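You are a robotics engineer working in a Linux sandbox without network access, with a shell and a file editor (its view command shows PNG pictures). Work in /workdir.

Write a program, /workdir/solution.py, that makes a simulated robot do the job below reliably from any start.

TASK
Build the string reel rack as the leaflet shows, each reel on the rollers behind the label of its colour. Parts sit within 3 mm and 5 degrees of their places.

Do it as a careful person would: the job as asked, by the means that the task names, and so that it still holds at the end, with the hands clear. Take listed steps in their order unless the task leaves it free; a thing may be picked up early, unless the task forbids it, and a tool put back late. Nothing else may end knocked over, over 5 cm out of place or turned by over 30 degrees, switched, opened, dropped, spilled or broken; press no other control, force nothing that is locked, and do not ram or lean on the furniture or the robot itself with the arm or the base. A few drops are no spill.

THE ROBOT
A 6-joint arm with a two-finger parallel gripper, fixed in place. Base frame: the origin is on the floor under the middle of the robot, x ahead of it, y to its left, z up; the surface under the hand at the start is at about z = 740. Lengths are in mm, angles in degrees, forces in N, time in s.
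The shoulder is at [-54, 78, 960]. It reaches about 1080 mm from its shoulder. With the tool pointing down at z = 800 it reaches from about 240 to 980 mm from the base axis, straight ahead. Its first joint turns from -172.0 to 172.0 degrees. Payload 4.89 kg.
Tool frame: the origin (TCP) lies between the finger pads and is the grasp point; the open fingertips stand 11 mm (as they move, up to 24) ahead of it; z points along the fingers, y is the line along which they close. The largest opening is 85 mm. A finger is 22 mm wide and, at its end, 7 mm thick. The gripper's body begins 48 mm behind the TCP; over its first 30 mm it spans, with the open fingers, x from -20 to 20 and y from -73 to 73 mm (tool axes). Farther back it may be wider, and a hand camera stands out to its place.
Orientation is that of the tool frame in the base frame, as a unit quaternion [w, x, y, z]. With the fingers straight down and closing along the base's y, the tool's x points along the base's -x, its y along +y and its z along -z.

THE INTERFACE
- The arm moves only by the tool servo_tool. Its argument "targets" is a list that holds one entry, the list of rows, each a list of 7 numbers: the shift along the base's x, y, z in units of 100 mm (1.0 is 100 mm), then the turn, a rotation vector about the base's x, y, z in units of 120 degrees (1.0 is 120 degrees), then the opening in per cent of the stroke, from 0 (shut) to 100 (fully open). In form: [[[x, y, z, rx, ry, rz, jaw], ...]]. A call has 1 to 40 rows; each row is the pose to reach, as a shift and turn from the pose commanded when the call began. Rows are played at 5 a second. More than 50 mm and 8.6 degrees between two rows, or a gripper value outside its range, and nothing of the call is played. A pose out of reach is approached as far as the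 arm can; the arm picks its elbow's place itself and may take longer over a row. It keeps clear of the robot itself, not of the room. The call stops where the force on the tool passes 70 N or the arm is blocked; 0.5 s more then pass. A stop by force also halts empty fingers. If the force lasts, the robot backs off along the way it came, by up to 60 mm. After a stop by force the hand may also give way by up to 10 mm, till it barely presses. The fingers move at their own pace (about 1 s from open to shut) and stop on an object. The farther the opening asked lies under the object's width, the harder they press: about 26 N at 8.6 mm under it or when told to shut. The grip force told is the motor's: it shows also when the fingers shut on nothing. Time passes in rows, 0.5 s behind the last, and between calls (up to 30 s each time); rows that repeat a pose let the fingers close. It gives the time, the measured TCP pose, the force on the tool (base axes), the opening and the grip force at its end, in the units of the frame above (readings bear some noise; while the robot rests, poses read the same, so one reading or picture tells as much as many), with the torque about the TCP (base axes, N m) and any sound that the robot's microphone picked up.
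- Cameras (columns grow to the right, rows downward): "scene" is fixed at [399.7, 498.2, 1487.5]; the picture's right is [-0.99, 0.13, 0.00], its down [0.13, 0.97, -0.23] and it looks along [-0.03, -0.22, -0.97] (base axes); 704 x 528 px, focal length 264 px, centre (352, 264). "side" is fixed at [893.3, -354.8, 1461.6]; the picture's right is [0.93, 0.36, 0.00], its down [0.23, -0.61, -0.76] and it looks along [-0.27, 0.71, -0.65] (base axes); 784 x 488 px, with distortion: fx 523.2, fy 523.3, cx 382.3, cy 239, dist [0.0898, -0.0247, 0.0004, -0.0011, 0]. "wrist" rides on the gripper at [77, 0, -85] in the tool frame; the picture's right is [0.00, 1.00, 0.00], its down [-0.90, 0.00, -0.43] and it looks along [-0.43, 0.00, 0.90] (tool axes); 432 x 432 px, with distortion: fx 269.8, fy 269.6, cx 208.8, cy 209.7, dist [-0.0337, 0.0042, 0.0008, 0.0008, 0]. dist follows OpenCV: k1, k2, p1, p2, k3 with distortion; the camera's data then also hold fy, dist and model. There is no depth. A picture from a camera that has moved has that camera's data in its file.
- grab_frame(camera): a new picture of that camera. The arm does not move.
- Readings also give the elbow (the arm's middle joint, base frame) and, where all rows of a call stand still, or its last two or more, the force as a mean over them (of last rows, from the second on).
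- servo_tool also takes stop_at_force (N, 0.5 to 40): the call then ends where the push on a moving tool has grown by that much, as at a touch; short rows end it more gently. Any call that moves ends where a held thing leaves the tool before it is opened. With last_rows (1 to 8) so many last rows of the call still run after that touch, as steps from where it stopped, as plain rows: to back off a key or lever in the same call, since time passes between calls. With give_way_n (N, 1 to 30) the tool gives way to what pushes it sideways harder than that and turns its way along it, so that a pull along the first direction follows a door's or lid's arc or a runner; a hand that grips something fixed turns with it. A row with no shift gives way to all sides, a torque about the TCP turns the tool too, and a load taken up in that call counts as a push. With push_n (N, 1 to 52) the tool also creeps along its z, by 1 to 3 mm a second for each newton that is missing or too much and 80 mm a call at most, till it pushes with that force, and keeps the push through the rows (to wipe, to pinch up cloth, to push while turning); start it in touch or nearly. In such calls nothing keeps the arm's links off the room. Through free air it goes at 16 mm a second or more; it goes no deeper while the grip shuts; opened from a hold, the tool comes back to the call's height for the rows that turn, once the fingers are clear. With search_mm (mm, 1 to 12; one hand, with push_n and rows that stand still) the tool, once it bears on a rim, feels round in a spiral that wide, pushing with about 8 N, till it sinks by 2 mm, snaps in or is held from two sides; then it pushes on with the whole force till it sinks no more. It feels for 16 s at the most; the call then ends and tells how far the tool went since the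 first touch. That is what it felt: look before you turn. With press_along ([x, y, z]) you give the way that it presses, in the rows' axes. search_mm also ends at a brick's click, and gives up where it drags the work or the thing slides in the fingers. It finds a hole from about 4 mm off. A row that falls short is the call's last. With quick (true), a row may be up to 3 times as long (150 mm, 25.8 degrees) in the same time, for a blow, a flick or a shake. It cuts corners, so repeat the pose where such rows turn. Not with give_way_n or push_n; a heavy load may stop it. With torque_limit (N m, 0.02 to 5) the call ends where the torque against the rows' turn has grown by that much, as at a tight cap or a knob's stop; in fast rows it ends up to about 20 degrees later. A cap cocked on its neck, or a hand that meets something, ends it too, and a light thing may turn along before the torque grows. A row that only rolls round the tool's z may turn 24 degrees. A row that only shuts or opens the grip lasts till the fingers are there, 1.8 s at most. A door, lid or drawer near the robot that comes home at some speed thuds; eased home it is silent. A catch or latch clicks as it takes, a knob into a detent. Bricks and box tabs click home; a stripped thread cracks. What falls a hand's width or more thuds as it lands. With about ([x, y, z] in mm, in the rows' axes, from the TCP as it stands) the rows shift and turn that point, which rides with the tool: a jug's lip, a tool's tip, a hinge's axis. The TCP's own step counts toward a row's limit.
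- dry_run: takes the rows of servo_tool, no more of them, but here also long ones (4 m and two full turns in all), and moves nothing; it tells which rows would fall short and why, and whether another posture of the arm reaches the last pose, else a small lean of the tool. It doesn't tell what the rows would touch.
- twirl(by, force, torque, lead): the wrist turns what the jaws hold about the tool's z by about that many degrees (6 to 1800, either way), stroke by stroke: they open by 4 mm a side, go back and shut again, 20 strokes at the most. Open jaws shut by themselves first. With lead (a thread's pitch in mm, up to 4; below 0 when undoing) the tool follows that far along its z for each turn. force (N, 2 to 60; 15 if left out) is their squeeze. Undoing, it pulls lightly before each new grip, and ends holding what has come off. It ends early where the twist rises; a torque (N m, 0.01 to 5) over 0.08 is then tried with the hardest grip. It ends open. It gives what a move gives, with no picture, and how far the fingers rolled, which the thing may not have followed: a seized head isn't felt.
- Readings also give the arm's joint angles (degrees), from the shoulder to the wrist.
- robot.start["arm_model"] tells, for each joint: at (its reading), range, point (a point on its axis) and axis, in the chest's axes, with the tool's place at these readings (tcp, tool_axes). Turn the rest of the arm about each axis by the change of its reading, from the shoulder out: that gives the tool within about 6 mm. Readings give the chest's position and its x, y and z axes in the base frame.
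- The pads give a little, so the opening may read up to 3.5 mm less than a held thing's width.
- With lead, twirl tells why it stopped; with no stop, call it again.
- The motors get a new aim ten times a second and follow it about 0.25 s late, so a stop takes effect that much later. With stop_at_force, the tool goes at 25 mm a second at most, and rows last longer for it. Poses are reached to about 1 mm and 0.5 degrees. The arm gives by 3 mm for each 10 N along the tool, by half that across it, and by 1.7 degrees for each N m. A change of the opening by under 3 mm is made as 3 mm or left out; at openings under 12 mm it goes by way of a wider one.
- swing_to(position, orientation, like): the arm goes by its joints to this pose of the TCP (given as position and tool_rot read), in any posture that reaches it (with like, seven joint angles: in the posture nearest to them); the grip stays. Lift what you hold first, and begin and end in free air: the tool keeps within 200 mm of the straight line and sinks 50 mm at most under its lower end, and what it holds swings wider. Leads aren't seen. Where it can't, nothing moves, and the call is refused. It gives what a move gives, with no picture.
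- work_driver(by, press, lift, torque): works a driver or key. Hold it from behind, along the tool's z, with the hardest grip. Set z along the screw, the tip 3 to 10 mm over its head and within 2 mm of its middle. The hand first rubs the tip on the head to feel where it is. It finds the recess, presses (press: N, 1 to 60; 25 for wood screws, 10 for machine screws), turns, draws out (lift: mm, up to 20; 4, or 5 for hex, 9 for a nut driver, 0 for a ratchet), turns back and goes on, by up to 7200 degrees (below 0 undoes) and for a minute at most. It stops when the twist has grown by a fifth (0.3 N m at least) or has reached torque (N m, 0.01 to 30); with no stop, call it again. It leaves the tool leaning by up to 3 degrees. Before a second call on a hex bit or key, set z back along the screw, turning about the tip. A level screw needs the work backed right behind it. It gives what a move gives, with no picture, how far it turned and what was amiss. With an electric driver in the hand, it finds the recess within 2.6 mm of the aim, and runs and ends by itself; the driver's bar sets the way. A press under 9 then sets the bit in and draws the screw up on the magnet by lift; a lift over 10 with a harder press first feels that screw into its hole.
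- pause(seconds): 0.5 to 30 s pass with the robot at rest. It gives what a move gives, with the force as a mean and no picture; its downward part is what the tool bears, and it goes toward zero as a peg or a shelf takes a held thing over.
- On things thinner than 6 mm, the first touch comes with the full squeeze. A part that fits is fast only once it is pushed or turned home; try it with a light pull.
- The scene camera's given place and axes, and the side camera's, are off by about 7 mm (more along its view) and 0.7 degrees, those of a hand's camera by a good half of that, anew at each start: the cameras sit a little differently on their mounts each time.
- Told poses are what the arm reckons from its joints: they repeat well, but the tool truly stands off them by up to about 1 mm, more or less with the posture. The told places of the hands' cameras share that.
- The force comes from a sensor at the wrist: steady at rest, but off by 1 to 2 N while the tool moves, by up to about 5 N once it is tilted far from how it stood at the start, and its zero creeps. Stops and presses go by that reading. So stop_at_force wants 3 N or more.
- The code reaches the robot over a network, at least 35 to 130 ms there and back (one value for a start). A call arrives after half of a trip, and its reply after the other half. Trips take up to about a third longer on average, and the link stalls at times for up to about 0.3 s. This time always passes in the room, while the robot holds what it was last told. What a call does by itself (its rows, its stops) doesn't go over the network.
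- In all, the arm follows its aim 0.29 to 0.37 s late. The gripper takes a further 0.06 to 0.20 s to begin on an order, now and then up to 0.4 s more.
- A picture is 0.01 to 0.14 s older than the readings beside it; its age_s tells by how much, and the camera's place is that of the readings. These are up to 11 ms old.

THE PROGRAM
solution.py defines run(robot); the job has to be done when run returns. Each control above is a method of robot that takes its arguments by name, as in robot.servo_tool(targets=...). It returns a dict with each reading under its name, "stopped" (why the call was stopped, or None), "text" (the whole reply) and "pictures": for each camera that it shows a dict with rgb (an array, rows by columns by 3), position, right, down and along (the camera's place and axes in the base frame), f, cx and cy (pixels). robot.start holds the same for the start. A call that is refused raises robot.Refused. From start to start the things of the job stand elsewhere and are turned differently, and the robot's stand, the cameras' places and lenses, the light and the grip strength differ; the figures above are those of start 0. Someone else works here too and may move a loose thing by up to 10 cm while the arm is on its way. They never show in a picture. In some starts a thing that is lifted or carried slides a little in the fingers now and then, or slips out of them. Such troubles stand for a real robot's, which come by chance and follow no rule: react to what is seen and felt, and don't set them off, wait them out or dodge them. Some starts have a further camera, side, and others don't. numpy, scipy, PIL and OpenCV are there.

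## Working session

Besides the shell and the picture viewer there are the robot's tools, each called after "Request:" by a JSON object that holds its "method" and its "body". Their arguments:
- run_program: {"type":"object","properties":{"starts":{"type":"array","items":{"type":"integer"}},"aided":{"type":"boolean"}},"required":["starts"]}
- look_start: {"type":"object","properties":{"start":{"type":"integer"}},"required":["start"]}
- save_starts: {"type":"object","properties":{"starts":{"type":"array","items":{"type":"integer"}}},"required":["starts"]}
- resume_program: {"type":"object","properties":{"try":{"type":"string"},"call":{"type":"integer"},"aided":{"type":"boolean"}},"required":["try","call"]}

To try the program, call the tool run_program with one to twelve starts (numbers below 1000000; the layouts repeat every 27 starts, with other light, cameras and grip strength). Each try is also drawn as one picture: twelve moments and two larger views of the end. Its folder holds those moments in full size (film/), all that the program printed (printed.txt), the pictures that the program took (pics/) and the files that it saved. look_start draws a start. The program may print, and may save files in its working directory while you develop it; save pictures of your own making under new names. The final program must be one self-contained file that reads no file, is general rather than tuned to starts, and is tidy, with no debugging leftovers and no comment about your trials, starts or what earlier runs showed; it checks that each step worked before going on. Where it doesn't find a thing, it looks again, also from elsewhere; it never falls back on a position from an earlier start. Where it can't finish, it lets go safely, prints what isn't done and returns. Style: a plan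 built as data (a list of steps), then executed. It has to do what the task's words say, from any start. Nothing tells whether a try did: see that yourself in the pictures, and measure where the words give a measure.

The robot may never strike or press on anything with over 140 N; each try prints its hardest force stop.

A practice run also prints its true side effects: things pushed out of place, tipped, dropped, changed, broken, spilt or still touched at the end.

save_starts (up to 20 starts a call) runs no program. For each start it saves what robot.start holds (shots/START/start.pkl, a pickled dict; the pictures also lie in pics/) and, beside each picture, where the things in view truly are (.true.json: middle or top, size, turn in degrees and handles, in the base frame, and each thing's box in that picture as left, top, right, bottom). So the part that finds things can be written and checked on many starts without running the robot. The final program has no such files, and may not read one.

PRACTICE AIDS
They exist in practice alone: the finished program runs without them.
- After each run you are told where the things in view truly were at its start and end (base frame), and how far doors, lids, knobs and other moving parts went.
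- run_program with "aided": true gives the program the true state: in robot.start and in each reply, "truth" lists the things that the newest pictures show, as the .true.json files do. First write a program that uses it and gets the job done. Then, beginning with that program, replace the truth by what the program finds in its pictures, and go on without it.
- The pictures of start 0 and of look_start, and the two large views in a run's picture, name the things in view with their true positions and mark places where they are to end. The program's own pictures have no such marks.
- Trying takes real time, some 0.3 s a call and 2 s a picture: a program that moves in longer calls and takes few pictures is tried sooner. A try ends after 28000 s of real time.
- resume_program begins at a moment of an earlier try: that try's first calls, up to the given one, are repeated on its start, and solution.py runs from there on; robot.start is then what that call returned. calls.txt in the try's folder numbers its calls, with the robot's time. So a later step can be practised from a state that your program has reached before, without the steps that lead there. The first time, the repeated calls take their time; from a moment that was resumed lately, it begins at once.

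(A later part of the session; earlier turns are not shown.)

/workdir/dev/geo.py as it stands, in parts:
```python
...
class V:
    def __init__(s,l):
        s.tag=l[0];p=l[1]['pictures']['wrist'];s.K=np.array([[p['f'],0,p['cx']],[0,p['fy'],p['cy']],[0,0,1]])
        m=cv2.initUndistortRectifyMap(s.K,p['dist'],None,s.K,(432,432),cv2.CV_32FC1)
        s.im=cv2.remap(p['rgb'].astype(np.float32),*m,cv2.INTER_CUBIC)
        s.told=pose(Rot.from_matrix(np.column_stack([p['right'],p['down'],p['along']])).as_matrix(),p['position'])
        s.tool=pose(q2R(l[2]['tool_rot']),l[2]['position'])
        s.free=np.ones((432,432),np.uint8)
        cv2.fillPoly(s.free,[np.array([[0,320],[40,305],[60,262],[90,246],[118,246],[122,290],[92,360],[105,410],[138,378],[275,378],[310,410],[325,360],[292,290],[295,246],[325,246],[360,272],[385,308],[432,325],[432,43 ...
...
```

```bash
cd /workdir; python3 - <<'E'
import numpy as np
np.set_printoptions(suppress=True,linewidth=200,precision=2)
o=np.load('runs/006_start0/out.npy')
aim=np.cumsum(o[:,:6],0)+[600,300,1080,0,0,0]
e=o[:,6:12]-aim; d=np.diff(o[:,6:12],axis=0,prepend=o[:1,6:12])
for i in range(len(o)):
    if i<99:
        if i==0 or i>48 or abs(d[i]).max()>.15: print(i,o[i,:3],'moved',d[i,:3],'err',e[i,:3])
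    else: print(i,o[i,3:6],'moved',d[i],'err',e[i,3:])
E
```

```text
0 [0. 0. 0.] moved [0. 0. 0.] err [ 0.4 -0.1 -0.4]
5 [0.25 0.   0.  ] moved [ 0.9 -0.2 -0.3] err [ 0.05 -0.3  -0.7 ]
11 [0.25 0.   0.  ] moved [ 0.9  0.  -0.1] err [-0.55 -0.2  -0.7 ]
16 [0.25 0.   0.  ] moved [ 1.2 -0.3  0.1] err [-0.6 -0.4 -0.6]
18 [0.   0.25 0.  ] moved [0.  1.  0.1] err [-0.7  0.1 -0.5]
24 [0.   0.25 0.  ] moved [ 0.1  1.2 -0.1] err [-0.5 -0.3 -0.5]
29 [0.   0.25 0.  ] moved [ 0.1  1.  -0.3] err [-0.4  -0.65 -0.8 ]
33 [0.   0.   0.25] moved [-1.1  0.2  1.1] err [-1.5  -1.3   0.15]
39 [0.   0.   0.25] moved [0.2 0.2 0.9] err [-1.3  -1.1  -0.45]
43 [0.   0.   0.25] moved [-0.2  0.   1.1] err [-1.5  -1.1  -0.35]
48 [0.   0.   0.25] moved [ 0.1 -0.1  1.3] err [-1.4 -1.2 -0.4]
49 [ 0.27 -0.46 -0.92] moved [ 1.  -0.2 -1.4] err [-0.67 -0.94 -0.88]
50 [-0.97  0.63  0.83] moved [-1.   0.4  0.1] err [-0.71 -1.17 -1.61]
51 [0.21 0.46 0.09] moved [0.2 0.9 1. ] err [-0.72 -0.73 -0.69]
52 [ 0.87  0.63 -0.99] moved [ 1.  -0.1 -1. ] err [-0.59 -1.46 -0.7 ]
53 [ 0.71 -0.93  0.46] moved [0. 0. 0.] err [-1.31 -0.52 -1.16]
54 [-0.65  0.73  0.08] moved [0. 0. 0.] err [-0.66 -1.25 -1.24]
55 [-0.4  -0.15 -0.94] moved [0. 0. 0.] err [-0.26 -1.1  -0.3 ]
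56 [-0.75  0.34  0.29] moved [-1.1  0.1  0. ] err [-0.6  -1.34 -0.59]
57 [ 0.23 -0.23  0.99] moved [-0.1  0.   0.9] err [-0.94 -1.1  -0.69]
58 [0.96 0.37 0.3 ] moved [1.3 0.8 0.3] err [-0.6  -0.68 -0.69]
59 [ 0.38 -0.22 -0.73] moved [-0.1 -1.  -1.1] err [-1.07 -1.45 -1.06]
60 [ 0.44  0.05 -0.38] moved [ 1.1  1.2 -0.2] err [-0.42 -0.3  -0.88]
61 [-0.03  0.78  0.87] moved [-0.1  0.   1.3] err [-0.49 -1.08 -0.45]
62 [-0.28  0.14 -0.36] moved [-1.   0.  -1.3] err [-1.2  -1.23 -1.39]
63 [ 0.19 -0.32 -0.22] moved [0.  0.  0.1] err [-1.39 -0.9  -1.07]
64 [ 0.78 -0.55  0.25] moved [ 1.  -0.2 -0.2] err [-1.17 -0.56 -1.52]
65 [-0.83  0.67  0.57] moved [0.  0.2 1.5] err [-0.34 -1.02 -0.6 ]
66 [-0.52  0.75 -0.88] moved [-0.9  1.  -1.3] err [-0.72 -0.77 -1.01]
67 [-0.33 -0.7  -0.1 ] moved [-0.1 -1.   0. ] err [-0.49 -1.07 -0.91]
68 [ 0.59 -0.54 -0.9 ] moved [ 0.1  0.  -1.1] err [-0.98 -0.54 -1.12]
69 [-0.19 -0.6  -0.82] moved [-0.2 -0.8 -1. ] err [-0.99 -0.73 -1.3 ]
70 [ 0.16 -0.4   0.34] moved [0. 0. 0.] err [-1.15 -0.33 -1.64]
71 [-0.6   0.88 -0.27] moved [0. 0. 0.] err [-0.55 -1.21 -1.37]
72 [-0.79  0.26  0.85] moved [-0.8  1.   1.2] err [-0.56 -0.47 -1.03]
73 [-0.12  0.91 -0.  ] moved [0. 0. 0.] err [-0.45 -1.38 -1.03]
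74 [-0.75  1.2   4.95] moved [-1.1  1.9  5.1] err [-0.8  -0.68 -0.88]
75 [ 4.49 -0.4   2.58] moved [ 4.3 -0.4  2.8] err [-0.99 -0.68 -0.66]
76 [-0.03  0.29  2.86] moved [ 0.  -0.1  3.2] err [-0.96 -1.08 -0.31]
77 [-0.85  2.34  2.11] moved [-0.7  2.4  1.9] err [-0.81 -1.02 -0.52]
78 [ 4.32 -3.85  2.29] moved [ 4.6 -3.7  2. ] err [-0.53 -0.87 -0.81]
79 [ 4.27  4.68 -4.85] moved [ 3.7  4.8 -5.2] err [-1.1  -0.75 -1.16]
80 [3.64 4.81 4.57] moved [3.6 4.7 4.6] err [-1.14 -0.86 -1.13]
81 [-3.51  4.73  3.9 ] moved [-3.4  4.6  4.2] err [-1.03 -0.99 -0.83]
82 [ 3.22 -0.2  -2.68] moved [ 3.3 -0.5 -2.3] err [-0.95 -1.29 -0.46]
83 [ 3.02  4.24 -2.34] moved [ 3.7  5.  -2.9] err [-0.27 -0.52 -1.02]
84 [ 0.39 -0.57  4.31] moved [-0.2 -1.1  4.5] err [-0.86 -1.05 -0.83]
85 [-4.59  2.32  1.14] moved [-4.6  2.8  1.2] err [-0.86 -0.57 -0.77]
86 [-4.72  2.19 -4.84] moved [-5.1  1.6 -5.2] err [-1.25 -1.16 -1.13]
87 [2.58 0.13 4.29] moved [3.2 0.  4.6] err [-0.63 -1.29 -0.82]
88 [-4.34  3.41 -4.33] moved [-4.2  4.  -4.5] err [-0.49 -0.71 -0.99]
89 [-1.56 -0.7   4.66] moved [-2.1 -0.8  5.1] err [-1.03 -0.81 -0.55]
90 [ 0.62 -2.41 -2.58] moved [ 1.  -2.4 -2.5] err [-0.65 -0.8  -0.47]
91 [ 3.88 -2.74 -3.75] moved [ 3.7 -2.5 -4.1] err [-0.83 -0.56 -0.81]
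92 [-2.12  0.86  0.54] moved [-2.1  0.3  0.1] err [-0.82 -1.12 -1.25]
93 [ 3.1   0.6  -2.12] moved [ 2.9  0.5 -1.9] err [-1.01 -1.22 -1.04]
94 [-0.87  3.18  1.27] moved [-0.3  3.3  1.1] err [-0.44 -1.1  -1.2 ]
95 [ 4.59 -1.31  0.53] moved [ 4.  -0.4  1.4] err [-1.03 -0.2  -0.33]
96 [ 0.94  3.48 -3.55] moved [ 1.4  2.8 -4.4] err [-0.57 -0.88 -1.18]
97 [-0.93  4.1  -4.57] moved [-0.6  4.2 -4.2] err [-0.24 -0.78 -0.81]
98 [ 3.23 -0.85  3.3 ] moved [ 2.9 -0.6  3.2] err [-0.57 -0.53 -0.91]
99 [-0.49 -0.13 -0.42] moved [ 0.1   0.    0.1  -0.73 -0.48  0.  ] err [-0.03 -0.19  0.12]
100 [ 0.15 -0.23  0.2 ] moved [-0.1  0.   0.   0.   0.   0. ] err [-0.19  0.04 -0.08]
101 [ 0.44 -0.37  0.36] moved [-0.1  -0.1   0.    0.44 -0.5   0.47] err [-0.19 -0.1   0.02]
102 [-0.44 -0.12 -0.07] moved [0.  0.  0.1 0.  0.  0. ] err [0.25 0.02 0.09]
103 [-0.01  0.48  0.28] moved [ 0.    0.1   0.   -0.44  0.51 -0.02] err [-0.18  0.05 -0.2 ]
104 [-0.19 -0.23  0.36] moved [ 0.    0.    0.   -0.   -0.    0.58] err [0.01 0.28 0.02]
105 [ 0.38  0.01 -0.16] moved [ 0.1  -0.1   0.    0.47 -0.03  0.  ] err [0.1  0.24 0.17]
106 [ 0.49 -0.18 -0.32] moved [-0.2  -0.1  -0.1   0.44 -0.51 -0.56] err [ 0.05 -0.08 -0.07]
107 [0.38 0.31 0.17] moved [0.2  0.   0.2  0.15 0.49 0.  ] err [-0.19  0.1  -0.24]
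108 [0.46 0.43 0.25] moved [ 0.1  -0.2  -0.1   0.39  0.42  0.56] err [-0.26  0.09  0.07]
109 [ 0.36 -0.25 -0.36] moved [-0.1  -0.1   0.    0.61 -0.13 -0.56] err [-0.01  0.22 -0.13]
110 [ 0.17  0.21 -0.33] moved [0.1 0.1 0.  0.  0.  0. ] err [-0.18  0.    0.2 ]
111 [-0.1   0.41  0.06] moved [ 0.    0.    0.1   0.03  0.47 -0.  ] err [-0.04  0.06  0.14]
112 [ 0.08 -0.31  0.03] moved [ 0.   -0.1  -0.1  -0.03 -0.47  0.  ] err [-0.16 -0.1   0.12]
113 [ 0.02 -0.41  0.48] moved [-0.1  0.1  0.1  0.   0.   0. ] err [-0.18  0.31 -0.37]
114 [ 0.07 -0.49  0.27] moved [-0.4   0.   -0.1   0.29 -1.    0.45] err [ 0.04 -0.19 -0.19]
115 [ 0.48  0.09 -0.18] moved [-0.1   0.   -0.1  -0.02  0.11  0.  ] err [-0.46 -0.17 -0.01]
116 [-0.31  0.17 -0.3 ] moved [ 0.1  -0.1  -0.1   0.15  0.49 -0.58] err [ 0.    0.15 -0.29]
117 [0.08 0.1  0.46] moved [ 0.    0.1   0.    0.   -0.    0.58] err [-0.08  0.04 -0.17]
118 [-0.43 -0.    0.24] moved [ 0.    0.    0.   -0.49  0.15  0.47] err [-0.14  0.19  0.06]
119 [-1.94 -0.67 -2.62] moved [ 0.    0.1  -0.1  -1.8  -1.02 -2.68] err [-0.   -0.15  0.01]
120 [ 1.36 -2.47 -0.63] moved [-0.2   0.    0.8   1.32 -2.21 -0.45] err [-0.04  0.11  0.19]
121 [ 2.24 -0.17  2.48] moved [ 0.5   0.2  -0.6   2.38 -0.28  2.09] err [ 0.1 -0.  -0.2]
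122 [ 1.6   2.49 -2.24] moved [ 0.   -0.1   0.3   1.43  2.46 -2.32] err [-0.07 -0.03 -0.28]
123 [-2.56 -2.58  2.21] moved [-0.2   0.2  -0.1  -2.62 -2.32  2.43] err [-0.13  0.22 -0.06]
124 [ 0.8  -0.02 -2.02] moved [-0.4  -0.1  -0.2   0.94 -0.07 -2.09] err [ 0.01  0.18 -0.13]
125 [ 1.04 -1.09  1.27] moved [ 0.1   0.1   0.3   0.92 -1.24  1.06] err [-0.11  0.03 -0.34]
126 [-0.24  0.04  1.74] moved [ 0.    0.   -0.1   0.08  0.24  2.11] err [0.2  0.23 0.03]
127 [-2.44  0.47 -1.82] moved [ 0.1   0.1  -0.3  -2.72  0.22 -1.66] err [-0.08 -0.02  0.19]
128 [ 1.85 -0.07  2.93] moved [ 0.   -0.3   0.2   1.77 -0.16  2.7 ] err [-0.15 -0.11 -0.05]
129 [-1.9   2.78  1.81] moved [ 0.3   0.2   0.   -1.57  2.98  1.51] err [ 0.18  0.1  -0.35]
130 [-0.11  1.88  0.62] moved [0.   0.2  0.3  0.38 1.81 0.7 ] err [ 0.67  0.03 -0.27]
```

```bash
mkdir -p /workdir/src && cd /workdir/src && cat > 10_geometry.py <<'E'
"""Builds the string reel rack: dividers, rollers, reels, uprights, top bar.

Things are found with the wrist camera, first by colour and then by laying the edges of their
models on the pictures. Lengths are in mm, angles in degrees, poses are 4 x 4 matrices.
"""
import itertools
from dataclasses import dataclass, field

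import cv2
import numpy as np
from numpy.linalg import inv, norm
from scipy.spatial.transform import Rotation

TABLE = 740.0
FULL_OPENING = 85.0
X, Y, Z = np.eye(3)


class Setback(Exception):
    """A step went wrong and may be tried again."""


# ---------------------------------------------------------------- poses

def pose_of(position=(0, 0, 0), axes=np.eye(3)):
    pose = np.eye(4)
    pose[:3, :3], pose[:3, 3] = axes, position
    return pose


def shift(x=0.0, y=0.0, z=0.0):
    return pose_of((x, y, z))


def turn(vector):
    return pose_of(axes=cv2.Rodrigues(np.radians(np.asarray(vector, float)))[0])


def turn_vector(pose):
    return Rotation.from_matrix(pose[:3, :3]).as_rotvec(degrees=True)


def twist(six):
    return shift(*six[:3]) @ turn(six[3:])


def spot(pose):
    return pose[:3, 3]


def carry(pose, points):
    return np.asarray(points) @ pose[:3, :3].T + pose[:3, 3]


def unit(vectors):
    return vectors / np.maximum(norm(vectors, axis=-1, keepdims=True), 1e-9)


def bearing(vector):
    return np.degrees(np.arctan2(vector[1], vector[0]))


def wrap(angle):
    return (angle + 180) % 360 - 180


def angle_between(a, b):
    return np.degrees(np.arccos(np.clip(unit(a) @ unit(b), -1, 1)))


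def aligning(a, b):
    """The shortest turn that takes direction a to direction b."""
    return turn(unit(np.cross(a, b)) * angle_between(a, b))


# ---------------------------------------------------------------- shapes

class Solid:
    """A box, or with round_about the cylinder inside that box along this axis."""

    def __init__(self, low, high, round_about=None, pose=np.eye(4)):
        low, high = np.array(low, float), np.array(high, float)
        self.pose = pose @ pose_of((low + high) / 2)
        self.inverse = inv(self.pose)
        self.half = abs(high - low) / 2
        self.axis = round_about
        self.across = [] if round_about is None else [i for i in range(3) if i != round_about]
        self.flat = [i for i in range(3) if i not in self.across]
        self.radius = self.half[self.across[0]] if self.across else 0.0

    def distance(self, points):
        local = carry(self.inverse, points)
        beyond = abs(local[:, self.flat]) - self.half[self.flat]
        if self.across:
            beyond = np.column_stack([beyond, norm(local[:, self.across], axis=1) - self.radius])
        return norm(np.maximum(beyond, 0), axis=1) + np.minimum(beyond.max(axis=1), 0)

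    def hides(self, points, eye, grow):
        """Which of the points lie behind the solid, grown on all sides, as seen from the eye."""
        start = carry(self.inverse, points)
        way = carry(self.inverse, eye) - start + 1e-9
        half = self.half[self.flat] + grow
        walls = np.stack([(side * half - start[:, self.flat]) / way[:, self.flat] for side in (-1, 1)])
        enter, leave = walls.min(axis=0).max(axis=1), walls.max(axis=0).min(axis=1)
        if self.across:
            start, way = start[:, self.across], way[:, self.across]
            a, b = (way * way).sum(axis=1), (start * way).sum(axis=1)
            root = np.sqrt(np.maximum(b * b - a * ((start * start).sum(axis=1) - (self.radius + grow) ** 2), 0))
            enter, leave = np.maximum(enter, (-b - root) / a), np.minimum(leave, (-b + root) / a)
        return np.maximum(enter, 0) < np.minimum(leave, 1)

    def skin(self, spacing):
        """Points all over the surface."""
        ticks = [np.linspace(-1, 1, 1 + int(np.ceil(2 * half / spacing))) for half in self.half]
        for i in self.across:
            ticks[i] = np.linspace(-1, 1, max(5, len(ticks[i])))
        grid = np.stack(np.meshgrid(*ticks), axis=-1).reshape(-1, 3)
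        grid = grid[abs(grid).max(axis=1) == 1]
        if self.across:
            section = grid[:, self.across]
            grid[:, self.across] = unit(section) * abs(section).max(axis=1, keepdims=True)
        return carry(self.pose, grid * self.half)


OUTLINE, MARK, RECESS = 0, 1, 2


class Shape:
    """Solids that take up room, and samples of the edges that show in pictures.

    An edge sample holds its point, its tangent, the normals of its two faces and its sort.
    """

    def __init__(self, *solids):
        self.solids = list(solids)
        self.limbed = []
        self.edges = np.zeros((0, 13))
        self.skin = np.vstack([solid.skin(7) for solid in solids])
        self.centre = (self.skin.min(axis=0) + self.skin.max(axis=0)) / 2
        self.radius = norm(self.skin - self.centre, axis=1).max()

    def _add(self, points, tangents, first, second, sort):
        columns = [np.broadcast_to(column, points.shape) for column in (points, tangents, first, second)]
        self.edges = np.vstack([self.edges, np.column_stack(columns + [np.full(len(points), sort)])])

    def line(self, a, b, first, second, sort=OUTLINE):
        length = norm(b - a)
        steps = np.linspace(1.5, length - 1.5, int(1.6 * length ** 0.6))
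        self._add(a + steps[:, None] * unit(b - a), unit(b - a), first, second, sort)

    def loop(self, corners, normal, sort=OUTLINE):
        """The rim of a face whose corners run counter-clockwise about its normal."""
        corners = np.array(corners, float)
        for a, b in zip(corners, np.roll(corners, -1, axis=0)):
            if norm(b - a) > 5:
                self.line(a, b, normal, unit(np.cross(b - a, normal)), sort)

    def prism(self, corners, normal, depth):
        """All edges of the body that reaches from a face to this depth behind it."""
        corners = np.array(corners, float)
        self.loop(corners, normal)
        self.loop(corners[::-1] - depth * normal, -normal)
        sides = unit(np.cross(np.roll(corners, -1, axis=0) - corners, normal))
        for corner, before, after in zip(corners, np.roll(sides, 1, axis=0), sides):
            if np.cross(before, after) @ normal > 0:
                self.line(corner, corner - depth * normal, before, after)

    def circle(self, centre, normal, radius, sort=OUTLINE):
        angles = np.linspace(0, 2 * np.pi, int(10 * radius ** 0.5), endpoint=False)[:, None]
        spokes = np.cos(angles) * np.roll(normal, 1) + np.sin(angles) * np.roll(normal, 2)
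        self._add(centre + radius * spokes, np.cross(normal, spokes), normal, spokes, sort)

    def cylinders(self, *solids):
        for solid in solids:
            self.limbed.append(solid)
            for normal in (solid.pose[:3, solid.axis], -solid.pose[:3, solid.axis]):
                self.circle(spot(solid.pose) + normal * solid.half[solid.axis], normal, solid.radius)

    def distance(self, points):
        return np.min([solid.distance(points) for solid in self.solids], axis=0)

    def hides(self, points, eye, grow):
        return np.any([solid.hides(points, eye, grow) for solid in self.solids], axis=0)

    def contour(self, eye):
        """Points, tangents, outward directions and sorts of the edges seen from the eye."""
        points, tangents, first, second, sorts = np.split(self.edges, [3, 6, 9, 12], axis=1)
        front = [((eye - points) * normal).sum(axis=1) > 0 for normal in (first, second)]
        shown = np.where(sorts[:, 0] == OUTLINE, front[0] != front[1], front[0])
        rows = [np.hstack([points, tangents, first + second, sorts])[shown]]
        rows[0][:, 6:9] -= (first * (sorts != OUTLINE))[shown]
        for solid in self.limbed:
            axis, half = solid.pose[:3, solid.axis], solid.half[solid.axis]
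            toward = np.cross(axis, np.cross(eye - spot(solid.pose), axis))
            share = solid.radius / max(norm(toward), solid.radius)
            steps = np.linspace(1.2 - half, half - 1.2, int(1.6 * (2 * half) ** 0.6))
            for side in (-1, 1) if share < 1 else ():
                out = share * unit(toward) + side * np.sqrt(1 - share ** 2) * np.cross(axis, unit(toward))
                limb = spot(solid.pose) + solid.radius * out + steps[:, None] * axis
                rows.append(np.hstack([limb, np.tile([*axis, *out, OUTLINE], (len(limb), 1))]))
        rows = np.vstack(rows)
        rows = rows[~self.hides(rows[:, :3], eye, -0.15)]
        return rows[:, :3], rows[:, 3:6], rows[:, 6:9], rows[:, 9]


def rectangle(x0, x1, y0, y1, z):
    return [(x0, y0, z), (x1, y0, z), (x1, y1, z), (x0, y1, z)]


E
cat > 20_kit.py <<'E'
# ---------------------------------------------------------------- the kit
# Every part is gripped across its y. The base's origin is on its top, midway between its pins.

BASE_HEIGHT, SLOT_DEPTH, PIN_HEIGHT = 22.0, 12.0, 24.0
SLOTS, BAYS, PINS, NOTCHES = (-81, -27, 27, 81), (-54, 0, 54), (-116, 116), (-35, 35)
LABEL_Y = -84.0
DIVIDER_TOP = 60 - SLOT_DEPTH
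ROLLER_LEVEL = DIVIDER_TOP - 10
REEL_LEVEL = ROLLER_LEVEL + np.sqrt(66 ** 2 - 35 ** 2)
SHOULDER, TENON_TOP = 170.0, 186.0


def base_shape():
    pins = [Solid((x - 4, -4, 0), (x + 4, 4, PIN_HEIGHT), 2) for x in PINS]
    eyelets = [Solid((x - 6, -73, 0), (x + 6, -70, 22)) for x in BAYS]
    shape = Shape(Solid((-135, -92, -BASE_HEIGHT), (135, 70, 0)), *pins, *eyelets)
    shape.loop(rectangle(-135, 135, -91.9, 70.1, 0), Z)
    for x in SLOTS:
        shape.loop(rectangle(x - 8.7, x + 8.7, -55.6, 55.6, 0)[::-1], Z, RECESS)
    for x in PINS:
        shape.circle(np.array([x, 0, PIN_HEIGHT]), Z, 3.3, MARK)
    return shape


def divider_shape():
    teeth = [Solid((a, -8, 0), (b, 8, 30)) for a, b in ((-55, -41.6), (-28.4, 28.4), (41.6, 55))]
    shape = Shape(Solid((-55, -8, -30), (55, 8, 14)), *teeth)
    half = [(55, -30), (55, 30), (44, 30), (41.6, 27), (41.6, 14), (28.4, 14), (28.4, 27), (26, 30)]
    profile = half + [(-x, z) for x, z in half[::-1]]
    shape.prism([(x, -8, z) for x, z in profile], -Y, 16)
    return shape


def roller_shape():
    caps = [Solid((side * 90.5, -10, -10), (side * 96.5, 10, 10), 0) for side in (-1, 1)]
    shape = Shape(Solid((-90.5, -6, -6), (90.5, 6, 6), 0), *caps)
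    shape.cylinders(*shape.solids)
    return shape


def reel_shape():
    flanges = [Solid((-60, side * 12, -60), (60, side * 15, 60), 1) for side in (-1, 1)]
    shape = Shape(Solid((-55, -12, -55), (55, 12, 55), 1), *flanges)
    shape.cylinders(*flanges)
    return shape


def upright_shape():
    shape = Shape(Solid((-10, -10, 0), (10, 10, SHOULDER), 2), Solid((-5, -5, SHOULDER), (5, 5, TENON_TOP - 1), 2))
    shape.cylinders(*shape.solids)
    return shape


def bar_shape():
    shape = Shape(Solid((-130, -12, -7), (130, 12, 7)))
    shape.prism(rectangle(-130, 130, -12, 12, 7), Z, 14)
    for x, side in itertools.product(PINS, (-1, 1)):
        shape.circle(np.array([x, 0, 7 * side]), side * Z, 5.7, MARK)
    return shape


def leaflet_shape():
    lean = shift(y=-90) @ turn(60 * X)
    shape = Shape(Solid((-210, 0, -3), (210, 303, 0), pose=lean))
    shape.loop(carry(lean, rectangle(-210, 210, 0, 303, 0)), lean[:3, 2])
    return shape


def fingertip(opening):
    """How far the fingertips stand ahead of the TCP."""
    return np.sqrt(57.5 ** 2 - (opening / 2 - 5.7) ** 2) - 33


def link(a, b, width, thickness):
    """A bar of the gripper's linkage between two points (y, z) of the tool frame."""
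    way = np.subtract(b, a)
    return Solid((-width / 2, -thickness / 2, -thickness / 2), (width / 2, norm(way) + thickness / 2, thickness / 2),
                 pose=shift(0, *a) @ turn(bearing(way) * X))


@functools.lru_cache(maxsize=None)
def hand_shape(opening):
    """The gripper and its camera in the tool frame."""
    inner, tip = opening / 2, fingertip(opening)
    crank = np.radians(32.6) - np.arcsin((inner - 5.7) / 57.5)
    knuckle = np.array([30.6 + 31.8 * np.cos(crank), -83.5 + 31.8 * np.sin(crank)])
    solids = [Solid((-20, -38, -90), (20, 38, -62)), Solid((-38, -38, -240), (38, 38, -80), 2),
              Solid((-57, -18, -130), (-37, 18, -85)), Solid((37, -8, -135), (70, 8, -108)),
              Solid((64, -22, -125), (102, 22, -80))]
    for side in (-1, 1):
        mirror = np.array([side, 1])
        joint, heel = mirror * (inner + 7.5, tip - 44.5), mirror * (inner + 25.5, tip - 51)
        solids += [Solid((-11, side * inner, tip - 38), (11, side * (inner + 7.5), tip)),
                   Solid((-8, side * inner, tip - 38), (8, side * (inner + 14), tip - 12)),
                   link(joint, heel, 27, 13), link(mirror * (13.2, -77.5), joint, 39, 12),
                   link(mirror * knuckle, heel, 27, 13), link(mirror * (30.6, -83.5), mirror * knuckle, 27, 13)]
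    return Shape(*solids)


@dataclass(eq=False)
class Kind:
    """A sort of thing: its model, the turns that leave it the same, and how it is handled."""
    name: str
    shape: Shape
    colour: str
    spin_axis: int = None       # the axis that it is round about
    flips: tuple = ()           # axes about which half a turn changes nothing
    width: float = 0.0          # across the grip
    lift: float = 0.0           # straight up, till it is free of where it was kept
    engage: float = 0.0         # how far above its seat it meets the rack

    def likenesses(self, step=15):
        flips = [np.eye(4)] + [turn(180 * axis) for axis in self.flips]
        if self.spin_axis is None:
            return flips
        return [turn(angle * np.eye(3)[self.spin_axis]) @ flip for angle in range(0, 360, step) for flip in flips]


BASE = Kind("base", base_shape(), "brown")
LEAFLET = Kind("leaflet", leaflet_shape(), "white")
DIVIDER = Kind("divider", divider_shape(), "black", None, (Z,), 16, 70, SLOT_DEPTH)
ROLLER = Kind("roller", roller_shape(), "steel", 0, (Z,), 12, 40, 20)
UPRIGHT = Kind("upright", upright_shape(), "yellow", 2, (), 20, 70, PIN_HEIGHT)
BAR = Kind("top bar", bar_shape(), "brown", None, (X, Y, Z), 24, 40, TENON_TOP - SHOULDER)
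REELS = {colour: Kind(f"{colour} reel", reel_shape(), colour, 1, (Z,), 30, 75, 14)
         for colour in ("teal", "orange", "purple")}
KIT = {BASE: 1, LEAFLET: 1, **{reel: 1 for reel in REELS.values()}, UPRIGHT: 2, BAR: 1, DIVIDER: 4, ROLLER: 2}


@dataclass(eq=False)
class Thing:
    kind: Kind
    pose: np.ndarray
    seat: np.ndarray = None     # its pose on the base, once it is built in

    @property
    def centre(self):
        return carry(self.pose, self.kind.shape.centre)

    @property
    def skin(self):
        return carry(self.pose, self.kind.shape.skin)


E
sed -i 's/^import itertools/import functools\nimport itertools/' 10_geometry.py
cat > 30_vision.py <<'E'
# ---------------------------------------------------------------- seeing

class Mount:
    """How the wrist camera truly sits, relative to the place that its pictures tell."""

    def __init__(self):
        self.error = np.eye(4)


def told_pose(picture):
    axes = np.column_stack([picture["right"], picture["down"], picture["along"]])
    return pose_of(picture["position"], Rotation.from_matrix(axes).as_matrix())


def sample(image, pixels, interpolation=cv2.INTER_LINEAR):
    """The image at a two-dimensional array of pixel positions."""
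    columns, rows = (np.ascontiguousarray(pixels[..., i], np.float32) for i in (0, 1))
    return cv2.remap(image, columns, rows, interpolation)


class View:
    """A wrist picture without distortion, and which of its pixels the hand leaves free."""

    def __init__(self, picture, tool, opening, mount):
        self.told, self.tool, self.mount = told_pose(picture), tool, mount
        self.focal = np.array([picture["f"], picture.get("fy", picture["f"])])
        self.middle = np.array([picture["cx"], picture["cy"]])
        lens = np.array([[self.focal[0], 0, self.middle[0]], [0, self.focal[1], self.middle[1]], [0, 0, 1]])
        rgb = np.asarray(picture["rgb"], np.float32)
        maps = cv2.initUndistortRectifyMap(lens, np.asarray(picture.get("dist", np.zeros(5)), float), None, lens,
                                           rgb.shape[1::-1], cv2.CV_32FC1)
        self.rgb = cv2.remap(rgb, *maps, cv2.INTER_CUBIC, borderMode=cv2.BORDER_REPLICATE).clip(0, 255)
        covered = np.zeros(rgb.shape[:2], np.uint8)
        for solid in hand_shape(round(opening)).solids:
            points = carry(tool, solid.skin(50))
            if carry(inv(self.pose), points)[:, 2].min() > 5:
                cv2.fillConvexPoly(covered, cv2.convexHull(self.project(points).astype(np.int32)), 1)
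        covered[[0, -1]] = covered[:, [0, -1]] = 1
        self.free = 1 - cv2.dilate(covered, np.ones((9, 9), np.uint8))

    @property
    def pose(self):
        return self.told @ self.mount.error

    def project(self, points):
        local = carry(inv(self.pose), points)
        return local[..., :2] / np.maximum(local[..., 2:], 1) * self.focal + self.middle

    def shows(self, points, others=()):
        """Which of the points are in the picture and hidden by neither the hand nor the other things."""
        if not len(points):
            return np.zeros(0, bool)
        shown = sample(self.free, self.project(points)[None], cv2.INTER_NEAREST)[0] > 0
        eye = spot(self.pose)
        rays = unit(points - eye)
        for thing in others:
            near = shown & (norm(np.cross(rays, thing.centre - eye), axis=1) < thing.kind.shape.radius + 3)
            if near.any():
                local = inv(thing.pose)
                shown[near] = ~thing.kind.shape.hides(carry(local, points[near]), carry(local, eye), 1.5)
        return shown


@dataclass
class Matches:
    """Model points, and the picture's edges that were found across them."""
    points: np.ndarray
    normals: np.ndarray
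    pixels: np.ndarray
    found: np.ndarray

    def misses(self, view, motion=np.eye(4)):
        return ((self.pixels - view.project(carry(motion, self.points))) * self.normals).sum(axis=1)


def match_edges(view, thing, others, reach):
    """Looks for the thing's edges up to reach pixels from where they should be."""
    points, tangents, outward, sorts = thing.kind.shape.contour(carry(inv(thing.pose), spot(view.pose)))
    shown = view.shows(carry(thing.pose, points), others)
    points, tangents, outward, sorts = points[shown], tangents[shown], outward[shown], sorts[shown]
    if not len(points):
        return Matches(points, np.zeros((0, 2)), np.zeros((0, 2)), np.zeros(0, bool))
    pixels, ahead, outside = (view.project(carry(thing.pose, p)) for p in (points, points + tangents, points + outward))
    along = unit(ahead - pixels)
    normals = along[:, ::-1] * (1, -1)
    normals *= np.where(((outside - pixels) * normals).sum(axis=1) < 0, -1, 1)[:, None]
    offsets = np.arange(-reach - 1, reach + 1.01, 0.5)
    across = pixels[:, None] + offsets[:, None] * normals[:, None]
    profile = np.mean([sample(view.rgb, across + k * along[:, None], cv2.INTER_CUBIC) for k in (-1.2, 0, 1.2)], axis=0)
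    change, offsets = profile[:, 2:] - profile[:, :-2], offsets[2:-2]
    brighter_outside = np.where(sorts == RECESS, -1, int(thing.kind.colour == "black"))
    slope = norm(change, axis=2) * (change.sum(axis=2) * brighter_outside[:, None] >= 0)
    before, here, after = slope[:, :-2], slope[:, 1:-1], slope[:, 2:]
    contrast = here / (norm(profile[:, 2:-2], axis=2) + 60)
    merit = contrast * (here >= before) * (here >= after) * np.exp(-0.5 * (offsets / reach) ** 2)
    best = np.arange(len(points)), merit.argmax(axis=1)
    bend = np.minimum(before[best] - 2 * here[best] + after[best], -1e-6)
    offset = offsets[best[1]] + np.clip(0.25 * (before[best] - after[best]) / bend, -0.5, 0.5)
    return Matches(carry(thing.pose, points), normals, pixels + offset[:, None] * normals, merit[best] > 0.035)


def pixel_gradients(view, points, normals):
    """How many pixels along its normal each point's image goes per mm along the base's axes."""
    local = carry(inv(view.pose), points)
    flat = normals * view.focal / local[:, 2:]
    return np.column_stack([flat, -(flat * local[:, :2]).sum(axis=1) / local[:, 2]]) @ view.pose[:3, :3].T


def twist_gradients(points, gradients, frame):
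    """The same per mm and per degree of a twist in the given frame."""
    gradients = gradients @ frame[:3, :3]
    return np.hstack([gradients, np.radians(np.cross(carry(inv(frame), points), gradients))])


@dataclass
class Fit:
    motion: np.ndarray          # takes the things from where they were thought to be to where they are
    support: float              # the share of their edges that the pictures bear out
    samples: int


def fit_edges(things, views, others, frame, leeway, reaches=(6, 4, 2.5, 1.5), calibrate=False):
    """Moves the things as one body till their edges lie on the pictures'.

    leeway tells how far they may be off along and about the frame's axes. With calibrate, the
    camera's mount is corrected too.
    """
    mount = views[0].mount
    first_error = mount.error
    stiffness = 1 / np.array([*leeway, *np.repeat((5, 0.7) if calibrate else (1e-5, 1e-5), 3)]) ** 2
    state, motion = np.zeros(12), np.eye(4)

    def match(reach):
        moved = [Thing(thing.kind, motion @ thing.pose) for thing in things]
        return [(view, match_edges(view, thing, [t for t in moved if t is not thing] + list(others), reach))
                for view in views for thing in moved]

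    for reach in reaches:
        matched, undo = match(reach), inv(motion)
        for softness in (reach / 2, reach / 3, reach / 4):
            curvature, pull = np.diag(stiffness), -stiffness * state
            for view, matches in matched:
                points, misses = carry(motion @ undo, matches.points), matches.misses(view, motion @ undo)
                gradients = pixel_gradients(view, points, matches.normals)
                rows = np.hstack([twist_gradients(points, gradients, frame @ shift(*state[:3])),
                                  -twist_gradients(points, gradients, view.pose)])
                weights = matches.found / (1 + (misses / softness) ** 2) ** 2
                curvature += rows.T @ (rows * weights[:, None])
                pull += rows.T @ (weights * misses)
            state += np.linalg.solve(curvature, pull)
            motion = frame @ twist(state[:6]) @ inv(frame)
            if calibrate:
                mount.error = first_error @ twist(state[6:])
    borne_out = np.concatenate([matches.found & (abs(matches.misses(view)) < 1) for view, matches in match(2.5)])
    return Fit(motion, borne_out.sum() / max(len(borne_out), 1), len(borne_out))


E
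cat > 50_arm.py <<'E'
# ---------------------------------------------------------------- moving

DOWN = turn(180 * Y)
CAMERA_IN_TOOL = np.array([77.0, 0.0, -85.0])
CAMERA_LEAN = 25.5


def tool_pose(position, yaw, pitch=0.0):
    """The tool points down, its camera looks toward the yaw; pitch swings the fingers that way."""
    return pose_of(position) @ turn(yaw * Z) @ turn(-pitch * Y) @ DOWN


class Arm:
    def __init__(self, robot):
        self.robot = robot
        self._read(robot.start)
        self.aim, self.jaw = self.pose, FULL_OPENING
        model = robot.start["arm_model"]
        first, shoulder, _, elbow, wrist, _, flange = np.array(model["point"])
        sideways, outward, tcp = np.array(model["axis"][1]), -np.array(model["axis"][5]), np.array(model["tcp"])
        self.root = first + robot.start["chest position"]
        self.span = norm(np.cross(elbow - shoulder, sideways)) + norm(np.cross(wrist - elbow, sideways))
        self.side_offset, self.wrist_offset = (flange - first) @ sideways, (flange - wrist) @ outward
        self.tool_length = (wrist - tcp) @ np.cross(outward, sideways)

    def _read(self, reply):
        w, x, y, z = reply["tool_rot"]
        self.pose = pose_of(reply["position"], Rotation.from_quat([x, y, z, w]).as_matrix())
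        self.opening, self.force = reply["grip_width"], np.array(reply["wrist_force"])

    def posture(self, pose):
        """The reach that is to spare at a pose, and the angles of the first and the last joint."""
        hub = spot(pose) - self.tool_length * pose[:3, 2] - self.root
        first = bearing(hub) - np.degrees(np.arcsin(min(1, self.side_offset / norm(hub[:2]))))
        sideways = turn(first * Z)[:3, 1]
        outward = unit(np.cross(pose[:3, 2], sideways))
        stretch = norm(hub - self.wrist_offset * outward - self.side_offset * sideways)
        return self.span - stretch, first, bearing((-outward @ pose[:3, 0], outward @ pose[:3, 1]))

    def reaches(self, pose, spare=10):
        left, _, last = self.posture(pose)
        return spare <= left < self.span - 230 and abs(last) < 160

    def drawn_in(self, pose):
        """The pose, brought toward the robot as far as it takes to be within reach."""
        inward = unit((self.root - spot(pose)) * (1, 1, 0))
        for _ in range(20):
            lacking = 8 - self.posture(pose)[0]
            if lacking < 0.1:
                break
            pose = pose_of(lacking * inward) @ pose
        return pose

    def _coordinates(self, pose):
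        """Position, yaw and lean; the yaw is counted so that the last joint never passes its stop."""
        upright = aligning(pose[:3, 2], -Z) @ pose
        _, first, last = self.posture(pose)
        yaw = first - last + wrap(bearing(-upright[:3, 0]) - first + last)
        return np.array([*spot(pose), yaw, *turn_vector(turn(-yaw * Z) @ pose @ DOWN)])

    def line(self, start, goal, step=45.0):
        """Rows from one pose to the next."""
        a, b = self._coordinates(start), self._coordinates(goal)
        count = int(np.ceil(max(norm((b - a)[:3]) / step, norm((b - a)[3:]) / 8, 1)))
        return [pose_of(c[:3]) @ turn(c[3] * Z) @ turn(c[4:]) @ DOWN for c in np.linspace(a, b, count + 1)[1:]]

    def play(self, poses, jaw=None, **options):
        """Plays the poses as rows. Gives the reason if the arm was stopped."""
        self.jaw = self.jaw if jaw is None else jaw
        for first in range(0, len(poses), 40):
            steps = [np.round([*(spot(pose) - spot(self.aim)) / 100, *turn_vector(pose @ inv(self.aim)) / 120], 3)
                     for pose in poses[first:first + 40]]
            rows = [step.tolist() + [float(100 * self.jaw / FULL_OPENING)] for step in steps]
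            reply = self.robot.servo_tool(targets=[rows], **options)
            self._read(reply)
            self.aim = pose_of(spot(self.aim) + 100 * steps[-1][:3], (turn(120 * steps[-1][3:]) @ self.aim)[:3, :3])
            if reply["stopped"] or "push_n" in options:
                self.aim = self.pose
            if reply["stopped"]:
                return reply["stopped"]
        return None

    def move(self, *goals, step=45.0, rest=0, **options):
        poses = [self.aim]
        for goal in goals:
            poses += self.line(poses[-1], goal, step)
        return self.play(poses[1:] + poses[-1:] * rest, **options)

    def ascent(self, pose, level):
        """Poses from this one up to a level, as straight as the reach allows."""
        rise = max(level - pose[2, 3], 0)
        return [self.drawn_in(shift(z=z) @ pose) for z in np.linspace(0, rise, 1 + int(np.ceil(rise / 40)))]

    def travel(self, goal, level, jaw=None):
        """Goes up to the level, across, and down to the goal."""
        return self.move(*self.ascent(self.aim, level)[1:], *self.ascent(goal, level)[::-1], jaw=jaw, rest=2)

    def set_jaw(self, opening):
        return self.play([self.aim] * 2, jaw=opening)

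    def settle(self, goal, points, tolerance=0.35):
        """Brings points of the tool frame finely over their places at the goal.

        The motors leave out very small steps, so the last row changes every coordinate distinctly.
        """
        wanted, errors = goal, []
        for attempt in range(5):
            side = (-1) ** attempt
            aside = pose_of(spot(wanted) + (2.6 * side, 2.6 * side, 6), (turn(np.full(3, 1.25 * side)) @ wanted)[:3, :3])
            stopped = self.play(self.line(self.aim, aside, 15) + [aside, wanted, wanted])
            if stopped:
                return stopped
            miss = (carry(self.pose, points) - carry(goal, points))[:, :2]
            trace("settle", np.round(miss, 2).tolist())
            if norm(miss, axis=1).max() < tolerance + 0.05 * attempt:
                break
            errors.append([*(spot(self.pose) - spot(wanted)), *turn_vector(self.pose @ inv(wanted))])
            bias = np.sum(errors, axis=0) / (len(errors) + 0.4)
            wanted = pose_of(spot(goal) - bias[:3], (turn(-bias[3:]) @ goal)[:3, :3])
        return None


E
```

```text
(no output)
```

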